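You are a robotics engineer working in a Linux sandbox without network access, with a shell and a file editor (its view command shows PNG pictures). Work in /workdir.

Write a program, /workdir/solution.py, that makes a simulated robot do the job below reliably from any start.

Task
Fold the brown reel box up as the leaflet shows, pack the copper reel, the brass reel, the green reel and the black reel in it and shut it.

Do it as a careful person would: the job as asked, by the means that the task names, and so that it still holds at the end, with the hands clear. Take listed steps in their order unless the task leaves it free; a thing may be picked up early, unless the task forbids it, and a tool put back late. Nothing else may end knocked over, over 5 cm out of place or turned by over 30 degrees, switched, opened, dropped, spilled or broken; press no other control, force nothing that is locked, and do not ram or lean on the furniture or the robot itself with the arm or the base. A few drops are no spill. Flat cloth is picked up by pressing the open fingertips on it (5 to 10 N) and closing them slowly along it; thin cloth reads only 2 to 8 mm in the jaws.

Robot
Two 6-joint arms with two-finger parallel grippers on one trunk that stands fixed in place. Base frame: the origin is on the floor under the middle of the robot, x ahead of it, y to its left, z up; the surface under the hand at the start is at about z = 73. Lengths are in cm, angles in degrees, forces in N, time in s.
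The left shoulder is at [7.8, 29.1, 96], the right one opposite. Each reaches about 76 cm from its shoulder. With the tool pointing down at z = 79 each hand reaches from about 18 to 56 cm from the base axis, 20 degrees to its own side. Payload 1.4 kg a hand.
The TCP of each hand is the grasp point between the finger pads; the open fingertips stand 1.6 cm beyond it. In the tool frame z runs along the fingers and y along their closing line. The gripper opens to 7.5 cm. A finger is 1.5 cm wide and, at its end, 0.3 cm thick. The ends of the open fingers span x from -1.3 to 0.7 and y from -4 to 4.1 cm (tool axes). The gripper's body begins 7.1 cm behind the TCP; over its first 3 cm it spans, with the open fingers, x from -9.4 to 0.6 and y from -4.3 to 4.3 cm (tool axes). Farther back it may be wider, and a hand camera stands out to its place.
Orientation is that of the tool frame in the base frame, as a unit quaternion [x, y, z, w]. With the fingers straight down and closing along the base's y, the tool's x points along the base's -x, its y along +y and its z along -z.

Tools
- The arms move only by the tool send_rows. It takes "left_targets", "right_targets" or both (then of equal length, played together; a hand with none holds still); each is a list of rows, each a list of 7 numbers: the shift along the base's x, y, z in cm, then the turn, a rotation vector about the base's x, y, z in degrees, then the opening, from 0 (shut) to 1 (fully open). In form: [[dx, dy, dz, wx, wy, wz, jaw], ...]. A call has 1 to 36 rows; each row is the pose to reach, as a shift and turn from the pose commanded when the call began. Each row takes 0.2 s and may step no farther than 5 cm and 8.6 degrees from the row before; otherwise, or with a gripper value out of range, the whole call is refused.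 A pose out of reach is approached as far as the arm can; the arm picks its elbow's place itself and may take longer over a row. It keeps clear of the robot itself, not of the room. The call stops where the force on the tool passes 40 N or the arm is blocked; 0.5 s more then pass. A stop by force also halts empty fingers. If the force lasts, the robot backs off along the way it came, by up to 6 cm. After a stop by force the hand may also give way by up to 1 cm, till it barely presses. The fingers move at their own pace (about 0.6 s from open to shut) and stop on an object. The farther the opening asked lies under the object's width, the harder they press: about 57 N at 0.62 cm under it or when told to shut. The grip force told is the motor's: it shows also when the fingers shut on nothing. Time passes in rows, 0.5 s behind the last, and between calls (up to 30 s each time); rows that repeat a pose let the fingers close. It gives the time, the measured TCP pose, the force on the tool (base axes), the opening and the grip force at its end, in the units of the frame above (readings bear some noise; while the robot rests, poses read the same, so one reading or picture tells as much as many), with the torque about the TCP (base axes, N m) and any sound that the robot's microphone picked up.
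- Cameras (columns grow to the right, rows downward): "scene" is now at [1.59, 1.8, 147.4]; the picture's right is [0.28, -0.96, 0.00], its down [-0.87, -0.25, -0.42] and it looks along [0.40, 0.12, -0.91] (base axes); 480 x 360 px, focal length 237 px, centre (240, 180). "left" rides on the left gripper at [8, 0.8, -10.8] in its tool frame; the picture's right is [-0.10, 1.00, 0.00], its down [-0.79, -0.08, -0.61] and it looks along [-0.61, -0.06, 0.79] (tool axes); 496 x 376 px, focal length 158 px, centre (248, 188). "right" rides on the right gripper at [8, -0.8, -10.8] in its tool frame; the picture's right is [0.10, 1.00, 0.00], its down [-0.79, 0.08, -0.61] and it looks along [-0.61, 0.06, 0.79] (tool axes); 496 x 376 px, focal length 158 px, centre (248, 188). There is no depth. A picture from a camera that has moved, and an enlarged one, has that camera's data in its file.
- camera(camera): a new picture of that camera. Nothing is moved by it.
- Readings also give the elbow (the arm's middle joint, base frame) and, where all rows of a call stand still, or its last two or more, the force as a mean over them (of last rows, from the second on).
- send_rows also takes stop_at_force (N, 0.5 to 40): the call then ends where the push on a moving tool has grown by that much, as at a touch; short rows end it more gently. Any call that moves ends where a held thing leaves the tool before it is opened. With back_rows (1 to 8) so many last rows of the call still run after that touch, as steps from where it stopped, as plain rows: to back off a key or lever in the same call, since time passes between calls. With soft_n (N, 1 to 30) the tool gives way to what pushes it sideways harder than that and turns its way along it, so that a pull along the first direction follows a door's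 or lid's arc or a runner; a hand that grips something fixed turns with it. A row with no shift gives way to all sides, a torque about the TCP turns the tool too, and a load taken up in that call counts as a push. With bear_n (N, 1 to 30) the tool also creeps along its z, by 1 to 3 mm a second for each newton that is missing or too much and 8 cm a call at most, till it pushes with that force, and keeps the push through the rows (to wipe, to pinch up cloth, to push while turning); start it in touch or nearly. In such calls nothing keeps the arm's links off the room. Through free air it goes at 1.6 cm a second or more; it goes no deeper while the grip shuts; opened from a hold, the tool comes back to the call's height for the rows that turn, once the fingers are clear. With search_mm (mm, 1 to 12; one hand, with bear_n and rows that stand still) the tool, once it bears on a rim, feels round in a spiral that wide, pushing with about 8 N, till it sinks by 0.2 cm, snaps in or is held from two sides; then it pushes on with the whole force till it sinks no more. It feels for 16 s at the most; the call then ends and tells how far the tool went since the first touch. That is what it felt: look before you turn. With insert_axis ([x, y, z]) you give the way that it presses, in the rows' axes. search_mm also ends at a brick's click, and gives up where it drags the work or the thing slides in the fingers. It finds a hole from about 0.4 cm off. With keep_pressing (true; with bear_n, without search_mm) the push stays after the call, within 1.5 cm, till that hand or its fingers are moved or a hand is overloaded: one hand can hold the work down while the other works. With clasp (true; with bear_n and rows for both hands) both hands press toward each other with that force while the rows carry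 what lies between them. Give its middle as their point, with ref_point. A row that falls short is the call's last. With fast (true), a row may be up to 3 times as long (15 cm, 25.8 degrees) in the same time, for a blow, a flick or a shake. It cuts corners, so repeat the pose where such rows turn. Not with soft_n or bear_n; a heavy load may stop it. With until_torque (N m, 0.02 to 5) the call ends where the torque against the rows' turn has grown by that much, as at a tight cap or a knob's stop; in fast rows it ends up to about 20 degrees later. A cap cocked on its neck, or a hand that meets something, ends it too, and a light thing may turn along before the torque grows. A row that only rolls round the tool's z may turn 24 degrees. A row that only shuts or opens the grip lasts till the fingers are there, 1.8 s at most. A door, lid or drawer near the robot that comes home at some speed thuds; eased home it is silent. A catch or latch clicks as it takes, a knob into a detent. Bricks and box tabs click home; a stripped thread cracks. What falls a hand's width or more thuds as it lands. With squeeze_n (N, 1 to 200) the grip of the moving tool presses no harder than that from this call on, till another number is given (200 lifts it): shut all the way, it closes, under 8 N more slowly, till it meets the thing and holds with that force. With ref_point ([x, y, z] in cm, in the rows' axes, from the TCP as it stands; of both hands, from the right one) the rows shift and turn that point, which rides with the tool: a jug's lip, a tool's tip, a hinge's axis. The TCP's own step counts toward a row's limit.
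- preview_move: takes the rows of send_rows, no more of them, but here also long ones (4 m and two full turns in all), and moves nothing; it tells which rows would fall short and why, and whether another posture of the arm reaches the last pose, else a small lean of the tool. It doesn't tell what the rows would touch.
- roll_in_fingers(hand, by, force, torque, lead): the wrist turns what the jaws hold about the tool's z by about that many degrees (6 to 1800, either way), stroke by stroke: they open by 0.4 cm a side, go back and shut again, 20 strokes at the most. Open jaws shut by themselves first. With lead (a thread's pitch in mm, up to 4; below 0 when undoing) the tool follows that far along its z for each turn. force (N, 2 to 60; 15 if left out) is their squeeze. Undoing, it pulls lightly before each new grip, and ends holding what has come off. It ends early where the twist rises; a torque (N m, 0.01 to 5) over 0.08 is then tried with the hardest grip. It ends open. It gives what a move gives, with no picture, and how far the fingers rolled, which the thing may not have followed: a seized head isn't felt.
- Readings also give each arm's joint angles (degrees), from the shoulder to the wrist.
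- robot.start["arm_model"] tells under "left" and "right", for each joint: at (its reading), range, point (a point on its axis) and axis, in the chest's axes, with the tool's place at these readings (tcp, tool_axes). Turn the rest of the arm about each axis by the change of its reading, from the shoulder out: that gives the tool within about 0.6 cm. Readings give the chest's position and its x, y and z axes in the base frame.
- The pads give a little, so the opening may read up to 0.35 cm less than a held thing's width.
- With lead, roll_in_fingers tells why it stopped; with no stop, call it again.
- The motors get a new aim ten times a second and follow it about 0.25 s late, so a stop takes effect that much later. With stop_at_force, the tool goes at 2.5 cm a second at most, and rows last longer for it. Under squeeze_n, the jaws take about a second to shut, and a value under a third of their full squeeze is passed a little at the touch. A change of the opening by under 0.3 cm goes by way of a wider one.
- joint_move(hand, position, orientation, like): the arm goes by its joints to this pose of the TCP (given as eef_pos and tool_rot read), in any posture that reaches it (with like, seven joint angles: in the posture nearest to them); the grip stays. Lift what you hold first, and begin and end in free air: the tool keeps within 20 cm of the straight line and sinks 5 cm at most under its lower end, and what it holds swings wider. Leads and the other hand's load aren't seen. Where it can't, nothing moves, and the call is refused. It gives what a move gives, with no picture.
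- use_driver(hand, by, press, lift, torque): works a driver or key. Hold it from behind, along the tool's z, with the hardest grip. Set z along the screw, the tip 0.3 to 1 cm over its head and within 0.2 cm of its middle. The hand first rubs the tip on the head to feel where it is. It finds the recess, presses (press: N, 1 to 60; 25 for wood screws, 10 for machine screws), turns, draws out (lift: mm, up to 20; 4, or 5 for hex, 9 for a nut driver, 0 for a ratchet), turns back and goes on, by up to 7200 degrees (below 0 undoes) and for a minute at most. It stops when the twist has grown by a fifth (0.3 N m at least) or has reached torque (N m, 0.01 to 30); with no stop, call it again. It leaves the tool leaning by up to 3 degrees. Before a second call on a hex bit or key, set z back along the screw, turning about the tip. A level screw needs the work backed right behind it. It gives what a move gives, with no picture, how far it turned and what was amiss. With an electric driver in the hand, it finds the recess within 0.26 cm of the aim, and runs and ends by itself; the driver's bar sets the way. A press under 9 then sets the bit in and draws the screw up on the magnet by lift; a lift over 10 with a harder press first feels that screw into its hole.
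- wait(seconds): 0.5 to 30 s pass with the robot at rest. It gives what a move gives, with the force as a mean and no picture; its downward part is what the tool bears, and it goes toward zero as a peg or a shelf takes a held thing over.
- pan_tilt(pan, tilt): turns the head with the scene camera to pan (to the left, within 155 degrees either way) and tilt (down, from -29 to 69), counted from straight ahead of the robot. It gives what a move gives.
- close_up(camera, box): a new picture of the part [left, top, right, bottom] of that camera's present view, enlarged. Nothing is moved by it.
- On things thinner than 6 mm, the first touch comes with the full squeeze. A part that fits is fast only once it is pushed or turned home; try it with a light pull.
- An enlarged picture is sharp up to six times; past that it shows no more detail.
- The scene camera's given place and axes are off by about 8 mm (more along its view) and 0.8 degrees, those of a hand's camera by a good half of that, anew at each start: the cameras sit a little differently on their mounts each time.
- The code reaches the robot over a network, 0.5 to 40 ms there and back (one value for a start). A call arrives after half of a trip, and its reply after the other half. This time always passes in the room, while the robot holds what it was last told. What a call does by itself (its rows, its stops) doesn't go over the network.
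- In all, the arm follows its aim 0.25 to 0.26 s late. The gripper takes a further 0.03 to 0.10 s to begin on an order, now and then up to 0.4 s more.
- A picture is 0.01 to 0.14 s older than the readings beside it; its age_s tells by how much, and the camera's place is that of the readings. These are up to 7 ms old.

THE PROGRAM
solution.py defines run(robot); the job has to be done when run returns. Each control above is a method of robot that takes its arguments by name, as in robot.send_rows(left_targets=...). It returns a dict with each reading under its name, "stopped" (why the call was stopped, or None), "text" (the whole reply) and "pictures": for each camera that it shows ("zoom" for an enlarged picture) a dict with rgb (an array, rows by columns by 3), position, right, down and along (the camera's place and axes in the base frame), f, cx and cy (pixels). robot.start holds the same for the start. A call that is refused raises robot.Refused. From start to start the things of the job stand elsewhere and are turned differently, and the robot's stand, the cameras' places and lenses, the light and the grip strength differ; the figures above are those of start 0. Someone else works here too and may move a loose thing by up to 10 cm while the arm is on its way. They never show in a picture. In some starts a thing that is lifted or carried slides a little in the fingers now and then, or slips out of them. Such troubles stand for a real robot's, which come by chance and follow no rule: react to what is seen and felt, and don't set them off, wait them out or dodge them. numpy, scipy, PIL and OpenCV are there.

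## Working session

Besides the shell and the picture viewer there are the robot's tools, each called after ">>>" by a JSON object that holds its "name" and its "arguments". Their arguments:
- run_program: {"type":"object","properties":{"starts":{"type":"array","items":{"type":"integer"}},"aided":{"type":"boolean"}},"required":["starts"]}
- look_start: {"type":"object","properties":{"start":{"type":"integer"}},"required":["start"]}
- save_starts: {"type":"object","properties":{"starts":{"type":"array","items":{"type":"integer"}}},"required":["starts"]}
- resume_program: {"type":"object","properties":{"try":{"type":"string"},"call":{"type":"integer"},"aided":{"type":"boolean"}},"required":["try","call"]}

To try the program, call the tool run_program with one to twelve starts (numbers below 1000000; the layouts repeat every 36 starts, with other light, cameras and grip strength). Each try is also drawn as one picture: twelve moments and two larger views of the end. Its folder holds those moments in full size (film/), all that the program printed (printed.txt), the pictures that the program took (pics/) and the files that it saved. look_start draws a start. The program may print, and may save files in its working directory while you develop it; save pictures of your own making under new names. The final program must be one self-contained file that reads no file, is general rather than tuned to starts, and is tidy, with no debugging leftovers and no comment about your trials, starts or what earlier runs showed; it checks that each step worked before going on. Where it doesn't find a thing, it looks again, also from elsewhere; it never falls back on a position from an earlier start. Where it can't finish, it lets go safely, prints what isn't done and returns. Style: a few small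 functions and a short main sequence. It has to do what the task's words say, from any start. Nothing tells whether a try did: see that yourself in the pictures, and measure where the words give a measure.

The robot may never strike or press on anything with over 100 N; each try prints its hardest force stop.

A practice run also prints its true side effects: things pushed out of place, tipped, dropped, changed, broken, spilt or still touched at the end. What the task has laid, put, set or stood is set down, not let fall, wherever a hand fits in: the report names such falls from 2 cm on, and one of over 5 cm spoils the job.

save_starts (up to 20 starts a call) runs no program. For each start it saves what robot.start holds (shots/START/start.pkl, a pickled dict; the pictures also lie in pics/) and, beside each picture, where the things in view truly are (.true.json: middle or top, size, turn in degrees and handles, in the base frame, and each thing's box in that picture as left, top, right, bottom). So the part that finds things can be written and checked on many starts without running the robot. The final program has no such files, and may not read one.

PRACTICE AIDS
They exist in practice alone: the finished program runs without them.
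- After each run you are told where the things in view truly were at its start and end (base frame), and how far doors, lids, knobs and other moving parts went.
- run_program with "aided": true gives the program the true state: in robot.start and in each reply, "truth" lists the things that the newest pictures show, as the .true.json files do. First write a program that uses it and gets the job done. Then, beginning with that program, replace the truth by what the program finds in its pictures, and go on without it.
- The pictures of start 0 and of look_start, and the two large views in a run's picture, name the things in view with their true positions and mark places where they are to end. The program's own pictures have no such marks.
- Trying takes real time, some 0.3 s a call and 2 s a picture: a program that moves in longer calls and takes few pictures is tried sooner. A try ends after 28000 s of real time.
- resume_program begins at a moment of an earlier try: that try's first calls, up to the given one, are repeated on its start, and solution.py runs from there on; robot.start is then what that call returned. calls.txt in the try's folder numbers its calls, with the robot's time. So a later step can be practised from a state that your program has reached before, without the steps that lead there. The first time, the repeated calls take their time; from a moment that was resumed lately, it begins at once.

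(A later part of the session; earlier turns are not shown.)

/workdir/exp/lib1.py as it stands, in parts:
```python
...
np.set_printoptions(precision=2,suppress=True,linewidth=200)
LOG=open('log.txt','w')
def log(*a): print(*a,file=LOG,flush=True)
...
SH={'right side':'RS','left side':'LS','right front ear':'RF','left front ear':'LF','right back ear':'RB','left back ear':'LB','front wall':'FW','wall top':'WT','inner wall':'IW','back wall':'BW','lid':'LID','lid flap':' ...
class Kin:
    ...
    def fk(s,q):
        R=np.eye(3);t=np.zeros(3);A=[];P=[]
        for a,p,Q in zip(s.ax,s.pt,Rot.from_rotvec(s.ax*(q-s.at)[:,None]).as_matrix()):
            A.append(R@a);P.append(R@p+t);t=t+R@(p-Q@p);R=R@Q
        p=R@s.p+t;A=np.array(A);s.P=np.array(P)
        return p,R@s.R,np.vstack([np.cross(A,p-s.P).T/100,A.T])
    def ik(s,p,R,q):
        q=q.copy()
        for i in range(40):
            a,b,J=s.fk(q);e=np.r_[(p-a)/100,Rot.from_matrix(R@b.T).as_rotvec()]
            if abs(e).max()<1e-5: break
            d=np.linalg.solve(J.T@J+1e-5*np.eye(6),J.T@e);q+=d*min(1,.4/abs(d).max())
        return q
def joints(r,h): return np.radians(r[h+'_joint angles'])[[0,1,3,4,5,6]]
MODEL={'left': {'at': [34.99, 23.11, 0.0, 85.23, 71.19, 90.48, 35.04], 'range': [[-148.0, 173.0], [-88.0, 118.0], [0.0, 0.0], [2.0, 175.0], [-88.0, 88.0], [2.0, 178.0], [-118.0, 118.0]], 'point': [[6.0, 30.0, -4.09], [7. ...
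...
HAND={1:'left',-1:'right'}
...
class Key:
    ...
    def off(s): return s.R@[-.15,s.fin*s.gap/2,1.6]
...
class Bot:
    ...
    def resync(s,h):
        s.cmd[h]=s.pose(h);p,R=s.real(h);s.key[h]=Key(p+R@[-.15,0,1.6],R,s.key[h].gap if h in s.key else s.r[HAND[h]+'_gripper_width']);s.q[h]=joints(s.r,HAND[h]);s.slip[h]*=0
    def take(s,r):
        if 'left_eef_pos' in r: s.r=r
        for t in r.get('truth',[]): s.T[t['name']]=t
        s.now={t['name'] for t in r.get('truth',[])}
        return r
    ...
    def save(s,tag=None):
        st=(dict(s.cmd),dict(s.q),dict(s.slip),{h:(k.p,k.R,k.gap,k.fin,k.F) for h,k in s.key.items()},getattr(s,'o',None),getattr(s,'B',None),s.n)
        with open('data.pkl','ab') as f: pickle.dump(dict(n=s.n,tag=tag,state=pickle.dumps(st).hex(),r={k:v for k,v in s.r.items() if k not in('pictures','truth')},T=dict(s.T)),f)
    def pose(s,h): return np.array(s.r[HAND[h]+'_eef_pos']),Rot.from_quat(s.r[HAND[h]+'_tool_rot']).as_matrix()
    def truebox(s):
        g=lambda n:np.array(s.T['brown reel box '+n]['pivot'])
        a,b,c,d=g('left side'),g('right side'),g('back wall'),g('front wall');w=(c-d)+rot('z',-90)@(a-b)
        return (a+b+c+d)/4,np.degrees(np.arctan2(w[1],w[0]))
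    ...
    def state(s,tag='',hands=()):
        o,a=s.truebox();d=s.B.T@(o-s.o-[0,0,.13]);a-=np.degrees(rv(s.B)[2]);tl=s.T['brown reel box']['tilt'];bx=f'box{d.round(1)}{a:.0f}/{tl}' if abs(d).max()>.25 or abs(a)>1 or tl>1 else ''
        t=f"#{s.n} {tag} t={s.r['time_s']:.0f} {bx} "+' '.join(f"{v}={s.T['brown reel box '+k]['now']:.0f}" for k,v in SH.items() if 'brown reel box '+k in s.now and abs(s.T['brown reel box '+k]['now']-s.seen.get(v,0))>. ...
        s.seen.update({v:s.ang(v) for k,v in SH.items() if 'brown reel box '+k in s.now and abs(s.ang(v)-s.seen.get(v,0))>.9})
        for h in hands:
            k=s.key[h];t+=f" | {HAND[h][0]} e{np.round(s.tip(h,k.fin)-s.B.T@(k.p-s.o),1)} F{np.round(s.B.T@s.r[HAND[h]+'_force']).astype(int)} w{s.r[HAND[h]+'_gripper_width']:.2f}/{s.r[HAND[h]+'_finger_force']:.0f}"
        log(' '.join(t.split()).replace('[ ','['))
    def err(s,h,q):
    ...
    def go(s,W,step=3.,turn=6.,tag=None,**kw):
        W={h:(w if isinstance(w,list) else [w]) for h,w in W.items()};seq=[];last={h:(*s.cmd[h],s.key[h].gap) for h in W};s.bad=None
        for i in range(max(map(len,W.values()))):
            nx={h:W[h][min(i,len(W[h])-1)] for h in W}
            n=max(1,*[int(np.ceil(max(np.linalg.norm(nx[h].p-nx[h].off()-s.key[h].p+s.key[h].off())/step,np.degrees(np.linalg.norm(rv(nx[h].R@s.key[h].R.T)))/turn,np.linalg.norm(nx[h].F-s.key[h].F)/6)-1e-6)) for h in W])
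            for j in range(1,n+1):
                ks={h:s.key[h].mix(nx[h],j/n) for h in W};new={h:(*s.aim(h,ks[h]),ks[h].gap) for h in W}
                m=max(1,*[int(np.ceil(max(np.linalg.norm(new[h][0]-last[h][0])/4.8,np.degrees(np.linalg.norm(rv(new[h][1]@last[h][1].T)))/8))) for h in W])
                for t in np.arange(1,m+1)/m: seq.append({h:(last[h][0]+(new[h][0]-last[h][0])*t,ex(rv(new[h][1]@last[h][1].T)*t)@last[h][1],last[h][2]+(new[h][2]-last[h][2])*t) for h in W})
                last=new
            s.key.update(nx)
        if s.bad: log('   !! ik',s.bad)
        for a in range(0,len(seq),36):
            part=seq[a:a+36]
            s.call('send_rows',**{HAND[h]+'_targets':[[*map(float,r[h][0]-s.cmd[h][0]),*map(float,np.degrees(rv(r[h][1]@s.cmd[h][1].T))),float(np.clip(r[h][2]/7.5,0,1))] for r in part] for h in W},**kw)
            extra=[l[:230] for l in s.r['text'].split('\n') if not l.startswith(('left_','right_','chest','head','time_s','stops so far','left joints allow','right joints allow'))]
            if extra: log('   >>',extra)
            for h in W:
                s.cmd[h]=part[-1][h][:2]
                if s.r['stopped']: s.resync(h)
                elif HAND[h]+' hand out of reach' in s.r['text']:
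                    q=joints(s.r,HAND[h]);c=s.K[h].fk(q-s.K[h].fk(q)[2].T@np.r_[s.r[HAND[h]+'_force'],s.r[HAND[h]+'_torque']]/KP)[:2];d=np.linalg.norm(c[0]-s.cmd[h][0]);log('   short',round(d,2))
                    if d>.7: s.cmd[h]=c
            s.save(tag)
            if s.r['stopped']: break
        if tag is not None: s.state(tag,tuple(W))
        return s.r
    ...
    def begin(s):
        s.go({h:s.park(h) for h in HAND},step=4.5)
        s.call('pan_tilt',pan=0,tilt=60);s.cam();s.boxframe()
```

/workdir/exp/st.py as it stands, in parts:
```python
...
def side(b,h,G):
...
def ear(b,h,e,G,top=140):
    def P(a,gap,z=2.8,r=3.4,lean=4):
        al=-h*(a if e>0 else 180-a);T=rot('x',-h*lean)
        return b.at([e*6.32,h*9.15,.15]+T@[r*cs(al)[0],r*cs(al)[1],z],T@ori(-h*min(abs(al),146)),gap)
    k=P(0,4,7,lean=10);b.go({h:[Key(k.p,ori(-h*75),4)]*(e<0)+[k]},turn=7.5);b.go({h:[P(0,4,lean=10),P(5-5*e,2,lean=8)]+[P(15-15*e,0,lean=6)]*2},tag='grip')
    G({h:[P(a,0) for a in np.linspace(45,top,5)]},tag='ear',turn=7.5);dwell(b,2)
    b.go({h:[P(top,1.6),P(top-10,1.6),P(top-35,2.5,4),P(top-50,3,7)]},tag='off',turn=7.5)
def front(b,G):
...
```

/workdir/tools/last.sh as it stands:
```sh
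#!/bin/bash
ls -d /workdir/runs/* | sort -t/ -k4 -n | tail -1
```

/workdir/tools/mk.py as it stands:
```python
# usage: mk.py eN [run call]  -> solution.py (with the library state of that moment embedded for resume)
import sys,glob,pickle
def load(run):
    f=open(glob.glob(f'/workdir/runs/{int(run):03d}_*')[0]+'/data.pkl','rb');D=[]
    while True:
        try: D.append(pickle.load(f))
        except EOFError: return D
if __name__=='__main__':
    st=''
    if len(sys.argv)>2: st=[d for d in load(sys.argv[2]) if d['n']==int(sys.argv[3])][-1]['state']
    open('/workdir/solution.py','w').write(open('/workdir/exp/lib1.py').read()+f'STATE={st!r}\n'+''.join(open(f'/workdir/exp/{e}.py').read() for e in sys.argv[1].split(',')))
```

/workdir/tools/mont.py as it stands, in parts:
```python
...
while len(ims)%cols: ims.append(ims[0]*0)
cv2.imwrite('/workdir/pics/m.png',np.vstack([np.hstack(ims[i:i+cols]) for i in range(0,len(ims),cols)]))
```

```bash
cd /workdir; cat $(tools/last.sh)/log.txt | cut -c1-200
```

```text
#71 squeeze t=122 LF=80 LB=74 | r e[-0.4 -0.2 -0.4] F[-2 -3 19] w6.14/13
#72 pinch t=124 RS=34 | r e[-0.4 -0.2 -0.5] F[-2 -5 20] w5.56/8
#74 off t=126 box[0.2 0.7 -0. ]-1/0 RS=11 | r e[0.1 -0. -0.1] F[0 0 0] w7.16/0
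   anchor 0.7s [-0.1  -0.04  0.  ]
#78 hold t=132 LS=76 | l e[-0.6 -0.1 -0.3] F[0 1 21] w0.01/44
#79 sweep t=136 RS=130 | r e[0. 0.2 -0.1] F[-3 -5 3] w0.00/44
#80 dwell t=141 RS=131 | r e[0. 0.2 -0.2] F[-1 -5 2] w0.00/44
#81 off t=142 RS=75 | r e[-0. 0. 0.1] F[1 2 0] w0.00/44
#83 grip t=148 box[0.3 0. -0. ]1/0 RS=83 RF=34 | r e[0.2 0.6 0.7] F[-1 -2 3] w0.20/57
#84 ear t=152 RF=140 | r e[0.7 0.3 0.5] F[2 0 0] w0.21/58
#86 off t=157 RS=74 RF=77 | r e[-0.2 -0. -0.2] F[2 3 -1] w3.02/0
#88 grip t=163 RS=84 | r e[-0. -0.2 0.2] F[0 -1 0] w0.24/58
#89 ear t=168 RS=86 RB=140 | r e[0.6 -0.1 0.3] F[4 2 1] w0.23/57
#91 off t=173 RS=72 RB=77 | r e[0.2 -0.3 -0. ] F[-1 -1 0] w3.00/0
   anchor 0.7s [ 0.13  0.3  -0.13]
#95 end t=179 RS=72 LS=76 RF=77 LF=80 LB=73
#98 squeeze t=186 box[-0.4 -0.1 0. ]0/0 RB=77 | r e[-0.3 -0.3 -0.3] F[-1 -1 18] w5.97/10
#99 pinch0 t=187 box[-0.4 -0.1 -0. ]0/0 WT=4 IW=4 | r e[-0.3 -0.3 -0.4] F[-2 -1 20] w5.95/10
#100 pinch1 t=188 box[-0.4 -0.1 -0. ]0/0 WT=10 IW=9 | r e[-0.2 -0.3 -0.4] F[-3 -2 19] w5.83/11
   !! ik ('right', array([ 50., 102.,  -6., 113.,  54., -43.]), np.float64(2.2))
#101 pinch2 t=191 box[0.4 0.9 0.1]-1/0 LS=72 LF=122 IW=38 | r e[-0.1 0.6 -0.5] F[-9 -10 26] w4.80/10
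   !! ik ('right', array([ 55., 107., -25., 111.,  66., -31.]), np.float64(0.0))
   !! ik ('right', array([ 67., 113., -51., 118.,  90., -16.]), np.float64(0.0))
#103 off t=194 box[1.1 0.1 0.1]-0/0 LS=71 LF=80 WT=3 IW=15 | r e[-0. -0.2 -0.7] F[2 4 0] w7.35/0
   anchor 0.7s [-0.12 -0.13 -0.15]
   !! ik ('right', array([ 72., 126., -83., 121.,  97., -12.]), np.float64(0.0))
   >> ["right hand out of reach, approached as far as the arm can: row 1 (row 1: the arm would meet the robot's body; short by 0.6 cm and 4.0 degrees)"]
   short 1.97
   >> ['left hand out of reach, approached as far as the arm can: row 6 (row 6: the arm would meet the other arm; short by 1.6 cm and 3.0 degrees)']
   short 1.54
#107 hold t=200 LW=1 | l e[-1.1 -0.1 -0.6] F[2 0 20] w0.01/44
   !! ik ('right', array([ 72., 133., -85., 115.,  97., -12.]), np.float64(0.0))
   >> ["right hand out of reach, approached as far as the arm can: row 2 (row 2: the arm would meet the robot's body; short by 0.7 cm and 8.0 degrees)"]
   short 3.2
#108 sweep0 t=201 | r e[1.6 1.6 2.5] F[0 2 0] w0.00/44
   !! ik ('right', array([ 70., 133., -84., 114.,  96., -14.]), np.float64(0.0))
#109 sweep1 t=202 FW=-2 WT=-1 IW=3 | r e[1.1 2.2 0.4] F[0 2 0] w0.00/44
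   !! ik ('right', array([ 69., 131., -84., 115.,  96., -14.]), np.float64(0.0))
#110 sweep2 t=203 FW=-1 WT=3 IW=11 | r e[1.8 2.4 0.9] F[0 2 -1] w0.00/44
   !! ik ('right', array([ 68., 127., -82., 118.,  96., -15.]), np.float64(0.0))
#111 sweep3 t=204 | r e[2.1 2.2 0.7] F[0 0 -1] w0.00/43
   !! ik ('right', array([ 64., 119., -77., 121.,  95., -19.]), np.float64(0.0))
#112 sweep4 t=206 | r e[1.2 2.2 0.7] F[-2 -2 -1] w0.00/44
   !! ik ('right', array([ 61., 115., -73., 120.,  93., -23.]), np.float64(0.0))
#113 sweep5 t=207 | r e[1.4 2.2 0.7] F[0 -1 -3] w0.00/44
   !! ik ('right', array([ 57., 112., -68., 118.,  92., -27.]), np.float64(0.0))
   >> ['right hand out of reach, approached as far as the arm can: row 1 (row 1: the arm would meet the other arm; short by 0.5 cm and 0.0 degrees)']
   short 3.42
#114 sweep6 t=207 | r e[-0.9 2.6 0.5] F[1 2 0] w0.00/44
   !! ik ('right', array([ 55., 113., -67., 116.,  92., -29.]), np.float64(0.0))
   >> ['right hand out of reach, approached as far as the arm can: row 1 (row 1: the arm would meet the other arm; short by 2.8 cm and 2.0 degrees)']
   short 7.85
#115 sweep7 t=209 | r e[-3.2 2.5 1.1] F[0 0 -1] w0.61/0
   !! ik ('right', array([ 55., 115., -68., 115.,  92., -29.]), np.float64(0.0))
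   >> ['right hand out of reach, approached as far as the arm can: row 1 (row 1: the arm would meet the other arm; short by 3.8 cm and 3.0 degrees)']
   short 7.62
#116 sweep8 t=210 | r e[-3.3 2.5 2.7] F[-1 -1 -1] w3.50/0
   !! ik ('right', array([ 55., 119., -69., 113.,  92., -28.]), np.float64(0.0))
#117 sweep9 t=211 | r e[0.1 -1.9 -2.1] F[0 0 -1] w7.00/0
   !! ik ('right', array([ 55., 122., -71., 111.,  92., -28.]), np.float64(0.0))
#118 sweep10 t=212 | r e[-0.3 -1.7 -2. ] F[1 0 0] w7.00/0
   !! ik ('right', array([ 55., 124., -72., 110.,  92., -28.]), np.float64(0.0))
#119 sweep11 t=213 FW=-0 | r e[-1.2 -1.5 -1.7] F[1 -1 2] w6.00/0
   !! ik ('right', array([ 56., 126., -73., 109.,  92., -27.]), np.float64(0.0))
#120 sweep12 t=214 | r e[-1. -1.3 -1.2] F[1 0 5] w4.50/0
   !! ik ('right', array([ 52., 122., -65., 110.,  82., -30.]), np.float64(0.0))
#121 click0 t=215 | r e[-0.5 -0.6 0.4] F[-2 -2 -1] w2.51/0
   !! ik ('right', array([ 51., 122., -64., 110.,  82., -31.]), np.float64(0.0))
#122 click1 t=216 | r e[-0.5 -0.5 0.3] F[-2 -2 0] w0.98/0
   !! ik ('right', array([ 51., 122., -64., 110.,  82., -31.]), np.float64(0.0))
#123 click2 t=217 | r e[-0.4 -0.4 0.5] F[-1 -2 2] w0.01/44
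   !! ik ('right', array([ 51., 122., -64., 110.,  82., -31.]), np.float64(0.0))
#124 click3 t=218 | r e[-0.4 -0.4 0.5] F[-1 -2 1] w0.01/44
   !! ik ('right', array([ 51., 111., -60., 117.,  82., -31.]), np.float64(0.0))
   >> ['right hand out of reach, approached as far as the arm can: row 4 (row 4: the arm would meet the other arm; short by 0.4 cm and 0.0 degrees)']
   short 2.33
#125 off t=219 | r e[-0.7 -1. -1.1] F[0 1 -1] w3.49/0
   anchor 0.7s [-0.25 -0.39 -0.07]
   !! ik ('right', array([ -0., 102., -87., 165.,  90.,   0.]), np.float64(0.0))
#128 end t=226 RS=72 LS=71 RF=77 LF=80 LB=73 WT=3 IW=11
```

```bash
cd /workdir
cat > sim.py <<'E'
"""Own stand-in model of robot + blank, for designing strokes."""
import mujoco,numpy as np,cv2,pickle,re
from scipy.spatial import ConvexHull
from scipy.spatial.transform import Rotation as Rot
src=open('/workdir/exp/lib1.py').read();G={'np':np,'Rot':Rot}
exec(src[src.index('SH='):src.index('KP=')],G);Kin,MODEL,SH=G['Kin'],G['MODEL'],G['SH']
def rect(a,b,v,w=None): w=w or v;return [(a,-v),(a,v),(b,w),(b,-w)]
mir=lambda P,su=1,sv=1:[(u*su,v*sv) for u,v in P]
EAR=[(6.32,9.5),(6.32,14),(10.3,14),(12.25,12.97),(12.25,9.5)]
WING=[(12.45,8.7),(12.65,9.6),(13.15,10.3),(13.95,11.05),(15.5,12.1),(17.3,12.97),(21.8,12.97),(23.5,8.7)]
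PAN={'B':(None,(0,0),None,rect(-6.67,6.64,9.15),0),'FW':('B',(-6.67,0),(0,1),rect(-6.67,-11.78,9.2),18.3),'WT':('FW',(-11.78,0),(0,1),rect(-11.78,-12.45,8.8),17.6),'IW':('WT',(-12.45,0),(0,1),rect(-12.45,-17.3,8.8,8.5),17.6),
 'BW':('B',(6.64,0),(0,-1),rect(6.64,11.76,9.15),18.3),'LID':('BW',(11.76,0),(0,-1),rect(11.76,24.05,8.7),17.4),'FL':('LID',(24.05,0),(0,-1),rect(24.05,28.45,8.2,7),16.4)}
for s,c in((1,'L'),(-1,'R')):
    PAN[c+'S']=('B',(0,9.15*s),(s,0),mir([(-6.32,9.15),(6.32,9.15),(6.32,14.25),(-6.32,14.25)],1,s),12.6)
    PAN[c+'F']=(c+'S',(-6.32,11.7*s),(0,1),mir(EAR,-1,s),4.5);PAN[c+'B']=(c+'S',(6.32,11.7*s),(0,-1),mir(EAR,1,s),4.5)
    PAN[c+'W']=('LID',(18,8.7*s),(s,0),mir(WING,1,s),11)
f=lambda v:' '.join(f'{x:.5f}' for x in np.ravel(v));m_=lambda v:f(np.array(v,float)/100)
KP=np.array([80,80,80,10,10,10.]);REELS=['copper','green','brass','black']
def build(rng,mu_card,var):
    meshes=[]
    def mesh(n,V,extra): meshes.append(f'<mesh name="{n}" vertex="{m_(V)}"/>');return f'<geom name="{n}" type="mesh" mesh="{n}" {extra}/>'
    def panel(n):
        par,c,ax,P,L=PAN[n];c0=PAN[par][1] if par else (0,0)
        j=f'<joint name="{n}" axis="{ax[0]} {ax[1]} 0" armature="{2e-6*L}" damping="{4e-4*L}" frictionloss="{3e-4*L}"/>' if par else '<freejoint name="B"/>'
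        return f'<body name="{n}" gravcomp=".67" pos="{m_([c[0]-c0[0],c[1]-c0[1],0])}">{j}'+mesh(n,[(u-c[0],v-c[1],z) for u,v in P for z in(-.145,.145)],f'density="450" friction="{mu_card}"')+''.join(panel(k) for k in PAN if PAN[k][0]==n)+'</body>'
    def arm(h):
        K=Kin(MODEL[h]);x='';last=np.zeros(3);a=h[0];lag=np.radians([.45,1,.7,.5,.9,.5])*np.exp(rng.normal(0,.2*var,6));T=lambda V:np.array(V,float)@K.R.T+K.p-K.pt[5]
        col=f'contype="{2 if a=="l" else 4}" conaffinity="{5 if a=="l" else 3}"';hard=col+' friction=".7"';q=f(Rot.from_matrix(K.R).as_quat()[[3,0,1,2]])
        for i in range(6):
            x+=f'<body name="{a}{i}" gravcomp="1" pos="{m_(K.pt[i]-last)}"><inertial pos="0 0 0" mass="{[.3,1,1,.6,.4,.6][i]}" diaginertia=".001 .001 .001"/><joint name="{a}{i}" axis="{f(K.ax[i])}" armature="{[.05,.05,.05,.005,.005,.005][i]}" damping="{[6,6,6,.8,.8,.8][i]}" frictionloss="{KP[i]*lag[i]}"/>';last=K.pt[i]
            if i in(1,2): x+=f'<geom name="{a}_link{i}" type="capsule" size=".033" fromto="0 0 0 {m_(K.pt[i+1]-last)}" {hard}/>'
            if i==3: x+=f'<geom name="{a}_m5" type="cylinder" size=".032" fromto="{m_(K.pt[4]-last-K.ax[4])} {m_(K.pt[4]-last+4.5*K.ax[4])}" {hard}/>'
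        x+=f'<geom name="{a}_body" type="box" size=".05 .044 .01" pos="{m_(T([-4.4,0,-8]))}" quat="{q}" {hard}/><geom name="{a}_motor" type="cylinder" size=".031" fromto="{m_(T([[-4.4,0,-9],[-4.4,0,-20]]))}" {hard}/>'
        x+=f'<geom name="{a}_cam" type="sphere" size=".014" pos="{m_(T([8.5,0,-11.3]))}" {hard}/><geom name="{a}_stalk" type="capsule" size=".004" fromto="{m_(T([[8,0,-11],[-2,0,-11]]))}" {hard}/>'
        for s,n in((1,'p'),(-1,'n')):
            sec=lambda z,x0,t,t0=None:[(.6,0,z),(.6,s*t,z),(x0,0,z),(x0,s*(t0 or t),z)]
            x+=f'<body name="{a}{n}" gravcomp="1"><inertial pos="0 0 0" mass=".05" diaginertia="1e-4 1e-4 1e-4"/><joint name="{a}{n}" type="slide" axis="{f(K.R[:,1]*s)}" range="0 .0375" armature=".5" damping="60" solreflimit=".004 1"/>'
            x+=mesh(f'{a}_tip{n}',T(sec(1.6,-.9,.25)+sec(-1,-3.6,.8)),col+' friction="1"')+mesh(f'{a}_fin{n}',T(sec(-1,-3.6,.8)+sec(-5.5,-8.6,2.8,1.5)+sec(-7,-9.4,2.8,1.5)),col+' friction="1"')+'</body>'
        return x+'</body>'*6
    body=panel('B')+arm('left')+arm('right')+''.join(f'<body name="{n}"><freejoint name="{n}"/><geom name="{n}" type="cylinder" size=".024 .01" mass=".05" friction=".5"/></body>' for n in REELS)
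    return mujoco.MjModel.from_xml_string(f'''<mujoco><compiler angle="radian"/><option timestep=".002" integrator="implicitfast" cone="elliptic" impratio="20" iterations="30"><flag multiccd="enable"/></option>
<default><geom solref=".004 1" solimp=".98 .995 .001"/></default><asset>{''.join(meshes)}</asset><worldbody><geom name="table" type="plane" size="1 1 .1" pos="0 0 .73" friction=".5"/>{body}</worldbody>
<equality><joint joint1="lp" joint2="ln" solref=".004 1"/><joint joint1="rp" joint2="rn" solref=".004 1"/></equality><actuator>{''.join(f'<position joint="{a}{i}" kp="{KP[i]}"/>' for a in 'lr' for i in range(6))}{''.join(f'<position joint="{a}p" kp="36000" forcerange="-114 114"/>' for a in 'lr')}</actuator></mujoco>''')
class Sim:
    class Refused(Exception): pass
    def __init__(s,box=(36,0,0),seed=0,var=0,rest={},mu_card=.45,reels=None):
        rng=s.rng=np.random.default_rng(seed);m=s.m=build(rng,mu_card,var);d=s.d=mujoco.MjData(m);s.d2=mujoco.MjData(m);s.K={h:Kin(MODEL[h]) for h in MODEL}
        s.names=[k for k in PAN if k!='B'];s.ja=np.array([m.joint(k).qposadr[0] for k in s.names]);s.ji=np.array([m.joint(k).id for k in s.names])
        s.My=np.array([PAN[k][4] for k in s.names])*.0145*np.exp(rng.normal(0,.1*var));s.rest=np.array([rest.get(k,0.) for k in s.names],float);s.top=s.rest.copy();s.locked=False
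        d.joint('B').qpos=[box[0]/100,box[1]/100,.73146,np.cos(np.radians(box[2])/2),0,0,np.sin(np.radians(box[2])/2)];d.qpos[s.ja]=np.radians(s.rest)
        if rest.get('IW',0)>80:
            s.locked=True
            for k in('LS','RS','LF','RF'): d.joint(k).qpos=np.pi/2
        for n,p in zip(REELS,reels or [(30,-45),(45,-45),(30,45),(45,45)]): d.joint(n).qpos=[p[0]/100,p[1]/100,.743,1,0,0,0]
        s.qa={h:m.joint(h[0]+'0').qposadr[0]+np.arange(6) for h in MODEL};s.off={h:np.radians(rng.normal(0,var,6)*[.15,.15,.2,.3,.35,.5]) for h in MODEL};s.q={};s.jaw={h:1. for h in MODEL}
        for h,y in(('left',30),('right',-30)):
            K=s.K[h];s.q[h]=K.ik(np.array([30,y,90.]),np.diag([-1.,1,-1]),K.at);d.qpos[s.qa[h]]=s.q[h]-K.at+s.off[h];d.joint(h[0]+'p').qpos=d.joint(h[0]+'n').qpos=.0375
        s.gn=[m.geom(i).name for i in range(m.ngeom)];s.touch={};s.film=[];s.gap=(99,);s.peak=0;s.step(.3);s.start=s.read()
    def meas(s,h): return s.d.qpos[s.qa[h]]+s.K[h].at-s.off[h]
    def wrench(s,h): q=s.meas(h);return -np.linalg.lstsq(s.K[h].fk(q)[2].T,KP*(s.q[h]-q),rcond=1e-3)[0]
    def step(s,T,to={},jaw={}):
        m,d=s.m,s.d;n=max(1,round(T/.02));q0=dict(s.q);j0=dict(s.jaw);w=np.zeros(6)
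        for i in range(1,n+1):
            for k,h in enumerate(MODEL):
                if h in to: s.q[h]=q0[h]+(to[h]-q0[h])*i/n
                if h in jaw: s.jaw[h]=jaw[h]
                d.ctrl[6*k:6*k+6]=s.q[h]-s.K[h].at+s.off[h];d.ctrl[12+k]+=np.clip(s.jaw[h]*.0375-.003*(s.jaw[h]==0)-d.ctrl[12+k],-.00125,.00125) if d.time else .0375
            th=np.degrees(d.qpos[s.ja]);s.rest=np.maximum(s.rest,np.minimum(.57*th-7,th-12));s.rest+=np.maximum(0,.667*th-8-s.rest)*.02/5;s.top=np.maximum(s.top,s.rest)
            s.rest=np.minimum(s.rest,s.top+.65*(th-s.top+10))
            k=s.My/np.radians(12+.65*s.top);r=s.rest.copy()
            tab=d.body('B').xmat.reshape(3,3).T@(d.body('IW').xpos+d.body('IW').xmat.reshape(3,3)@[-.0515,0,0]-d.body('B').xpos)*100
            if tab[0]<-5.7 and abs(tab[2])<.3 and th[0]>80 and not s.locked: s.locked=True;s.touch['CLICK']=1
            if s.locked: k[:3]=20;r[:3]=90
            m.jnt_stiffness[s.ji]=k;m.qpos_spring[s.ja]=np.radians(r);mujoco.mj_step(m,d,10)
            if i%3==0:
                now={}
                for c,(a,b) in enumerate(d.contact.geom):
                    a,b=sorted((s.gn[a],s.gn[b]))
                    if 'table' in(a,b) and '_' not in a+b: continue
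                    mujoco.mj_contactForce(m,d,c,w);now[a+':'+b]=now.get(a+':'+b,0)+w[0]
                for a,v in now.items(): s.touch[a]=max(s.touch.get(a,0),v)
    def angles(s): return dict(zip(s.names,np.degrees(s.d.qpos[s.ja])))
    def read(s,stopped=None,text=''):
        d=s.d;r={'stopped':stopped,'text':stopped or text or 'time_s','time_s':d.time,'pictures':{}}
        for k,h in enumerate(MODEL):
            q=s.meas(h);p,R,_=s.K[h].fk(q);w=s.wrench(h)
            r.update({h+'_eef_pos':p,h+'_tool_rot':Rot.from_matrix(R).as_quat(),h+'_force':w[:3],h+'_torque':w[3:],h+'_gripper_width':d.joint(h[0]+'p').qpos[0]*200,h+'_finger_force':max(0,-d.actuator_force[12+k]/2),h+'_joint angles':np.insert(np.degrees(q),2,0)})
        A=s.angles();r['truth']=[{'name':'brown reel box','tilt':round(np.degrees(np.arccos(min(1,d.body('B').xmat[8]))))}]+[{'name':'brown reel box '+n,'now':A[k],'pivot':d.body(k).xpos*100} for n,k in SH.items()]+[{'name':n+' reel','centre':list(d.body(n).xpos*100)} for n in REELS]
        return r
    def guard(s):
        s.d2.qpos[:]=s.d.qpos
        for h in MODEL: s.d2.qpos[s.qa[h]]=s.q[h]-s.K[h].at
        mujoco.mj_kinematics(s.m,s.d2);L,R=[[i for i,n in enumerate(s.gn) if n.startswith(a)] for a in('l_','r_')];X=s.d2.geom_xpos;rb=s.m.geom_rbound
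        s.gap=min([s.gap]+[(100*mujoco.mj_geomDistance(s.m,s.d2,a,b,.05,None),s.gn[a],s.gn[b]) for a in L for b in R if np.linalg.norm(X[a]-X[b])<rb[a]+rb[b]+.03])
    def send_rows(s,left_targets=None,right_targets=None,squeeze_n=None,**kw):
        W={h:t for h,t in(('left',left_targets),('right',right_targets)) if t};c={h:s.K[h].fk(s.q[h])[:2] for h in W};stopped=None
        for k,h in enumerate(MODEL):
            if h in W and squeeze_n: s.m.actuator_forcerange[12+k,0]=-2*min(57,squeeze_n)
        for rows in zip(*W.values()):
            s.step(.2,{h:np.clip(s.K[h].ik(c[h][0]+r[:3],Rot.from_rotvec(r[3:6],degrees=True).as_matrix()@c[h][1],s.q[h]),*s.K[h].lim.T) for h,r in zip(W,rows)},{h:r[6] for h,r in zip(W,rows)});s.guard()
            F=max(np.linalg.norm(s.wrench(h)[:3]) for h in W);s.peak=max(s.peak,F)
            if F>45:
                stopped='stopped: the force passed its limit'
                for h in W: s.q[h]=s.meas(h)
                break
        s.step(.4);return s.read(stopped)
    def joint_move(s,hand,position,orientation,like=None):
        s.step(.3,{hand:s.K[hand].ik(np.array(position),Rot.from_quat(orientation).as_matrix(),s.q[hand])});return s.read()
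    def wait(s,seconds): s.step(seconds);return s.read()
    def pan_tilt(s,**k): return s.read()
    def camera(s,camera): return dict(s.read(),pictures={camera:None})
    def note(s,tag):
        s.film.append((tag,s.d.qpos.copy()));t=' '.join(f'{k}={v:.0f}' for k,v in s.touch.items() if v>.5)+(f' GAP{s.gap[0]:.1f},{s.gap[1]},{s.gap[2]}' if s.gap[0]<2 else '');s.touch={};s.gap=(99,);return t
    def draw(s,qpos,az,el,W=400,span=36,at=(2,0,5)):
        m,d=s.m,s.d2;d.qpos[:]=qpos;mujoco.mj_kinematics(m,d);H=W*3//4;im=np.full((H,W,3),235,'u1');Z=np.full((H,W),-1e9)
        e=Rot.from_euler('ZY',[az,-el],degrees=True).as_matrix();V=np.array([e[:,1],-e[:,2],e[:,0]]);c=np.r_[d.body('B').xpos[:2]*100,73]+at;a=np.arange(12)*np.pi/6;ring=np.c_[np.cos(a),np.sin(a),0*a]
        for i,n in enumerate(s.gn):
            t,z=m.geom_type[i],m.geom_size[i]
            if t==0: continue
            if t==7: k=m.geom_dataid[i];P=m.mesh_vert[m.mesh_vertadr[k]:][:m.mesh_vertnum[k]]
            elif t==6: P=np.array([(x,y,w) for x in(-1,1) for y in(-1,1) for w in(-1,1)])*z
            else: P=np.r_[ring*z[0]+[0,0,z[1] or z[0]],ring*z[0]-[0,0,z[1] or z[0]]]
            Q=((P@d.geom_xmat[i].reshape(3,3).T+d.geom_xpos[i])*100-c)@V.T*W/span+[W/2,H/2,0];hl=ConvexHull(Q)
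            col=np.array((200,120,90) if n[:2]=='l_' else (110,110,110) if n[:2]=='r_' else (60,200,60) if n in REELS else (90,140,250) if n in('LF','RF','LB','RB','LW','RW') else (80,220,230) if n in('IW','FL') else (130,190,225))
            for tri,eq in zip(hl.simplices,hl.equations):
                if eq[2]<.02: continue
                mk=np.zeros((H,W),'u1');cv2.fillConvexPoly(mk,np.round(Q[tri,:2]*8).astype('i4'),1,8,3);y,x=np.nonzero(mk);z=np.minimum(-(eq[0]*x+eq[1]*y+eq[3])/eq[2],Q[tri,2].max());k=z>Z[y,x]
                Z[y[k],x[k]]=z[k];im[y[k],x[k]]=col*(.6+.4*eq[:3]@[.35,-.65,.67])
        im[(abs(cv2.Laplacian(np.maximum(Z,-500),-1))>3)]//=2;return im
    def sheet(s,pat='',views=((-150,30),),cols=4,W=400,**k):
        ims=[]
        for tag,q in s.film:
            if re.search(pat,tag):
                for v in views: ims.append(s.draw(q,*v,W=W,**k));cv2.putText(ims[-1],tag,(3,14),0,.5,(0,0,200),1)
        while len(ims)%cols: ims.append(ims[0]*0)
        cv2.imwrite('/workdir/pics/m.png',np.vstack([np.hstack(ims[i:i+cols]) for i in range(0,len(ims),cols)]))
def program(*files,quiet=False):
    """the experiment library, wired to the stand-in"""
    g={};exec(src.replace("LOG=open('log.txt','w')","LOG=open('/dev/null','w') if QUIET else None").replace('QUIET',str(quiet)).replace("log(' '.join(t.split()).replace('[ ','['))","log(' '.join(t.split()).replace('[ ','['),'|',s.robot.note(f'{s.n} {tag}'))")+''.join(open(f'/workdir/exp/{e}.py').read() for e in files),g)
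    g['Bot'].err=lambda s,h,q:0*q;g['Bot'].zoom=lambda *a,**k:None;g['Bot'].save=lambda *a:None;g['Bot'].anchor=lambda *a:None
    return g
E
cat > /tmp/t.py <<'E'
import sys,time;sys.path.insert(0,'/workdir');from sim import *
globals().update(program('st'));t=time.time()
S=Sim((36,0,0));b=Bot(S);b.begin();side(b,-1,b.go);ear(b,-1,-1,b.go);ear(b,-1,1,b.go);print(time.time()-t)
S.sheet('pinch|sweep|ear')
E
python3 /tmp/t.py
```

```text
#6 squeeze t=6 | r e[-0.2 -0.1 0. ] F[-7 -6 23] w6.02/15 | r_tipn:table=22 B:r_tipp=22 RS:r_tipn=16
#7 pinch t=8 box[0.2 0.5 0. ]-0/0 RS=26 | r e[0. -0.6 0.1] F[-6 -9 22] w4.69/15 | B:r_tipp=21 RS:r_tipn=20 RS:r_tipp=30
#9 off t=10 box[0.3 1. 0. ]-0/0 RS=8 | r e[0.1 -0.1 0.1] F[7 5 -1] w7.40/0 | RS:r_tipp=21 RS:r_tipn=22
#12 hold t=15 | l e[-0.5 0. 0.1] F[0 4 27] w-0.05/50 | B:l_tipp=27
#13 sweep t=19 RS=133 | r e[0. 0.2 0.2] F[-6 -8 7] w-0.05/50 | B:l_tipp=28 RS:r_tipp=11
#14 dwell t=23 RS=137 RF=-1 RB=-1 | r e[0. 0.4 0. ] F[-1 -4 5] w-0.05/50 | B:l_tipp=27 RS:r_tipp=6 BW:RB=3 B:RF=7 B:RB=7 FW:RF=3
#15 off t=24 RS=77 RF=-0 RB=-0 | r e[0. 0. -0.] F[7 4 -2] w-0.05/50 | B:RF=5 B:RB=5 B:l_tipp=27 FW:RF=2 BW:RB=2 RS:r_tipp=5
#17 grip t=30 box[1.1 -0.5 0. ]-0/0 RS=84 RF=33 | r e[0. 0.4 0.9] F[-3 -1 10] w0.17/57 | B:l_tipp=109 RF:r_tipp=96 RF:r_tipn=95
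#18 ear t=34 box[0.8 -1.4 0. ]-4/0 RS=89 RF=136 | r e[1.3 0.1 0.9] F[-5 -4 6] w0.20/57 | B:l_tipp=50 RF:r_tipp=75 RF:r_tipn=72
#20 off t=38 box[0.8 -1.4 0. ]-4/0 RS=76 RF=75 | r e[-0. 0.2 0. ] F[6 5 -1] w3.00/0 | B:l_tipp=26 RF:r_tipp=63 RF:r_tipn=64
#22 grip t=43 box[0.8 -1.4 0. ]-4/0 RS=92 RB=17 | r e[0.4 -0.4 2. ] F[-10 -8 8] w-0.05/50 | B:l_tipp=25 RB:r_tipn=12 FW:RF=2
#23 ear t=48 box[0.8 -1.4 0. ]-4/0 RS=77 RB=33 | r e[0.2 -0.2 0. ] F[7 6 -2] w-0.05/50 | B:l_tipp=25 FW:RF=4 RB:r_tipn=8 BW:RB=1 GAP1.6,l_m5,r_body
#25 off t=52 box[0.8 -1.4 0. ]-4/0 | r e[0.2 -0.1 0.2] F[-10 -6 0] w3.00/0 | B:l_tipp=25
3.8801140785217285
```

View /workdir/pics/m.png

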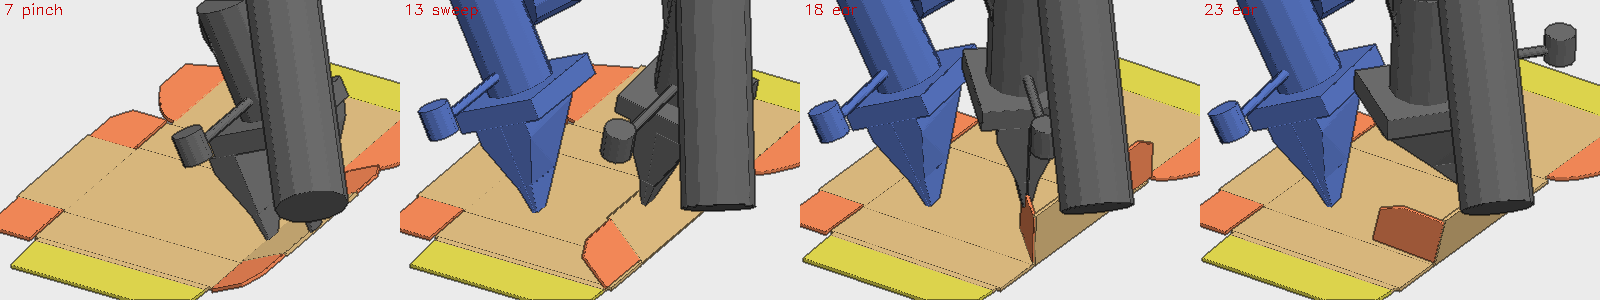

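```bash
cd /workdir && sed -i 's/gravcomp=".67"/gravcomp=".9"/; s/density="450"/density="1500"/; s/armature="{2e-6\*L}"/armature="1e-4"/; s/lag=np.radians(\[.45,1,.7,.5,.9,.5\])\*np.exp(rng.normal(0,.2\*var,6))/lag=.8*np.radians([.45,1,.7,.5,.9,.5])*np.exp(rng.normal(0,.25*var,6))/; s/            if t==0: continue/            if t==0 or "link" in n: continue/; s/solref=".004 1" solimp=".98 .995 .001"/solref=".006 1" solimp=".97 .995 .001"/; s/iterations="30"/iterations="60"/' sim.py && python3 - <<'E'
s=open('/workdir/exp/lib1.py').read()
s=s.replace("q+=d*min(1,.4/abs(d).max())","q+=d*min(1,.4/abs(d).max());q[2]=max(q[2],.3)")
s=s.replace("if s.bad: log('   !! ik',s.bad)","if s.bad: log('   !! ik',*s.bad)")
s=s.replace(" F{np.round(s.B.T@s.r[HAND[h]+'_force']).astype(int)}"," F{np.linalg.norm(s.r[HAND[h]+'_force']):.0f}")
open('/workdir/exp/lib1.py','w').write(s)
s=open('/workdir/exp/st.py').read().replace("top=-45","top=-32")
open('/workdir/exp/st.py','w').write(s)
E
python3 /tmp/t.py | tail -7 | cut -c1-150
cat > /tmp/t2.py <<'E'
import sys,time;sys.path.insert(0,'/workdir');from sim import *
globals().update(program('st'))
S=Sim((36,0,0),rest=dict(LS=75,RS=72,LF=78,RF=77,LB=75,RB=75));b=Bot(S);b.begin();front(b,b.slow)
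S.sheet('pinch2|sweep(4|6|8|9|10|12)$|click3',[(-115,25)])
E
python3 /tmp/t2.py | cut -c1-220
```

```text
#17 grip t=30 box[0.5 -0.6 0. ]0/0 RS=85 RF=34 | r e[0.2 -0.1 0.1] F3 w0.13/57 | B:l_tipp=41 RF:r_tipp=75 RF:r_tipn=76
#18 ear t=34 box[0.6 -2.5 0. ]-4/0 RS=89 RF=136 | r e[-0.2 -2. 0. ] F3 w-0.02/53 | B:l_tipp=44 RF:r_tipp=76 RF:r_tipn=74
#20 off t=38 box[0.5 -2.8 0. ]-5/0 RS=77 RF=75 | r e[-0.1 0.1 0.1] F6 w3.00/0 | B:l_tipp=46 RF:r_tipp=73 RF:r_tipn=76
#22 grip t=43 box[0.5 -2.8 0. ]-5/0 | r e[0. 0.1 -0. ] F10 w-0.05/50 | B:l_tipp=22
#23 ear t=48 box[0.5 -2.8 0. ]-5/0 | r e[0.1 -0.1 0. ] F7 w-0.05/50 | B:l_tipp=22 GAP1.6,l_m5,r_body
#25 off t=52 box[0.5 -2.8 0. ]-5/0 | r e[0.2 -0.2 0.1] F9 w3.00/0 | B:l_tipp=22
3.632627248764038
#6 squeeze t=8 box[-0.3 0. 0. ]0/0 RS=72 LS=75 RF=77 LF=78 RB=75 LB=75 | r e[-0.3 -0.1 0. ] F23 w5.72/11 | r_tipp:table=22 FW:r_tipn=26 IW:r_tipp=16
#7 pinch0 t=9 box[-0.3 0. 0. ]0/0 WT=4 IW=4 | r e[-0.5 -0.1 -0. ] F24 w5.61/15 | FW:r_tipn=23 IW:r_tipp=17
#8 pinch1 t=10 WT=10 IW=9 | r e[-0.6 -0.1 0. ] F24 w5.47/15 | FW:r_tipn=23 IW:r_tipp=19
#9 pinch2 t=11 box[0.3 0.3 0. ]1/0 LS=79 LF=81 WT=13 IW=24 | r e[-1. -0.2 0.4] F28 w4.34/4 | FW:r_tipn=21 IW:r_tipp=22 WT:r_tipn=23 LF:r_finn=14 IW:r_tipn=14
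#11 off t=13 box[0.8 0.3 0. ]1/0 LS=75 LF=78 WT=2 IW=8 | r e[-0.1 0.1 0.1] F7 w7.40/0 | IW:r_tipp=11 IW:r_tipn=22 LF:r_finn=9
#14 hold t=19 | l e[-0.6 -0.1 0.2] F26 w-0.05/49 | BW:l_tipp=30
#15 sweep0 t=20 | r e[-0. -0.2 -0.1] F4 w-0.05/50 | BW:l_tipp=31 r_tipp:table=4
#16 sweep1 t=20 | r e[-0.3 0.1 -0. ] F8 w-0.05/50 | r_tipp:table=7 BW:l_tipp=29 IW:r_tipn=4
#17 sweep2 t=21 FW=1 WT=4 IW=10 | r e[-0.5 0.1 0. ] F8 w-0.05/50 | IW:r_tipn=5 BW:l_tipp=31
#18 sweep3 t=22 box[0. 0. 0.3]0/2 FW=5 WT=7 IW=15 BW=2 | r e[-0.8 0.1 0.1] F8 w-0.05/50 | IW:r_tipn=6 BW:l_tipp=29
#19 sweep4 t=23 box[0.1 0. 0.7]-0/6 FW=11 WT=13 IW=21 BW=6 | r e[-2.3 0.1 -0. ] F8 w-0.05/50 | IW:r_tipn=7 BW:l_tipp=30
#20 sweep5 t=24 FW=48 BW=0 | r e[-1.1 0.1 0.3] F6 w-0.05/50 | IW:r_tipn=7 BW:l_tipp=27
#21 sweep6 t=25 RS=71 LS=74 RF=83 LF=84 FW=73 WT=12 IW=19 | r e[-0.1 0.1 0.6] F11 w-0.05/50 | IW:r_tipn=5 BW:l_tipp=29
#22 sweep7 t=26 box[0.1 0. 0.8]-0/7 RF=106 LF=109 FW=96 WT=17 IW=23 BW=7 | r e[2.8 0.1 1.2] F12 w1.98/0 | FW:LF=2 FW:RF=2 IW:r_tipn=5 BW:l_tipp=28 IW:RF=1
#23 sweep8 t=26 RS=72 RF=113 LF=116 FW=98 WT=31 IW=24 BW=-0 | r e[1.3 0.1 0.1] F8 w4.98/0 | FW:LF=3 FW:RF=2 IW:r_tipn=6 BW:l_tipp=29 IW:RF=3
#24 sweep9 t=27 RS=74 RF=121 LF=121 FW=99 WT=37 IW=30 | r e[1.1 0.1 0.9] F13 w6.99/0 | FW:LF=4 FW:RF=4 IW:r_tipn=11 BW:l_tipp=26 IW:RF=9 IW:LF=9
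#25 sweep10 t=28 LS=75 RF=123 LF=123 WT=35 IW=38 | r e[1.4 0.1 2.4] F23 w6.99/0 | FW:LF=10 FW:RF=11 IW:LF=22 IW:RF=24 IW:r_tipn=20 BW:l_tipp=26
#26 sweep11 t=28 RS=76 RF=124 LF=124 IW=41 | r e[2.3 0.1 3.6] F27 w6.01/1 | FW:LF=18 FW:RF=12 IW:LF=28 IW:RF=29 IW:r_tipn=23 BW:l_tipp=26
#27 sweep12 t=29 WT=30 IW=46 | r e[3.1 0.2 4.3] F28 w4.69/17 | FW:LF=15 FW:RF=15 IW:LF=25 IW:RF=26 IW:r_tipn=23 BW:l_tipp=26 FW:r_tipp=25
#28 click0 t=30 RS=77 LS=77 RF=127 LF=127 WT=31 IW=48 | r e[2.3 0.3 4.5] F28 w2.62/11 | FW:LF=28 FW:RF=28 FW:r_tipp=46 IW:LF=75 IW:RF=81 IW:r_tipn=70 BW:l_tipp=28 WT:r_tipp=55
#29 click1 t=30 RF=130 LF=130 FW=101 WT=33 IW=42 | r e[1.8 0.4 4.4] F28 w1.02/2 | FW:LF=21 FW:RF=14 WT:r_tipp=15 IW:LF=6 IW:RF=6 IW:r_tipn=18 BW:l_tipp=30 IW:r_tipp=11
#30 click2 t=31 | r e[2.1 0.5 4.4] F27 w-0.05/50 | FW:LF=21 FW:RF=21 IW:LF=7 IW:RF=8 IW:r_tipp=16 IW:r_tipn=16 BW:l_tipp=27
#31 click3 t=32 RF=131 LF=131 | r e[2.1 0.5 4.4] F27 w-0.05/50 | FW:LF=24 FW:RF=25 IW:LF=7 IW:RF=8 IW:r_tipp=15 IW:r_tipn=16 BW:l_tipp=30
#32 off t=33 RS=72 LS=75 RF=86 LF=86 FW=79 WT=24 IW=40 | r e[0.2 0.6 0.7] F1 w3.49/0 | FW:LF=17 FW:RF=17 IW:LF=6 IW:RF=7 IW:r_tipp=23 IW:r_tipn=13 BW:l_tipp=33
```

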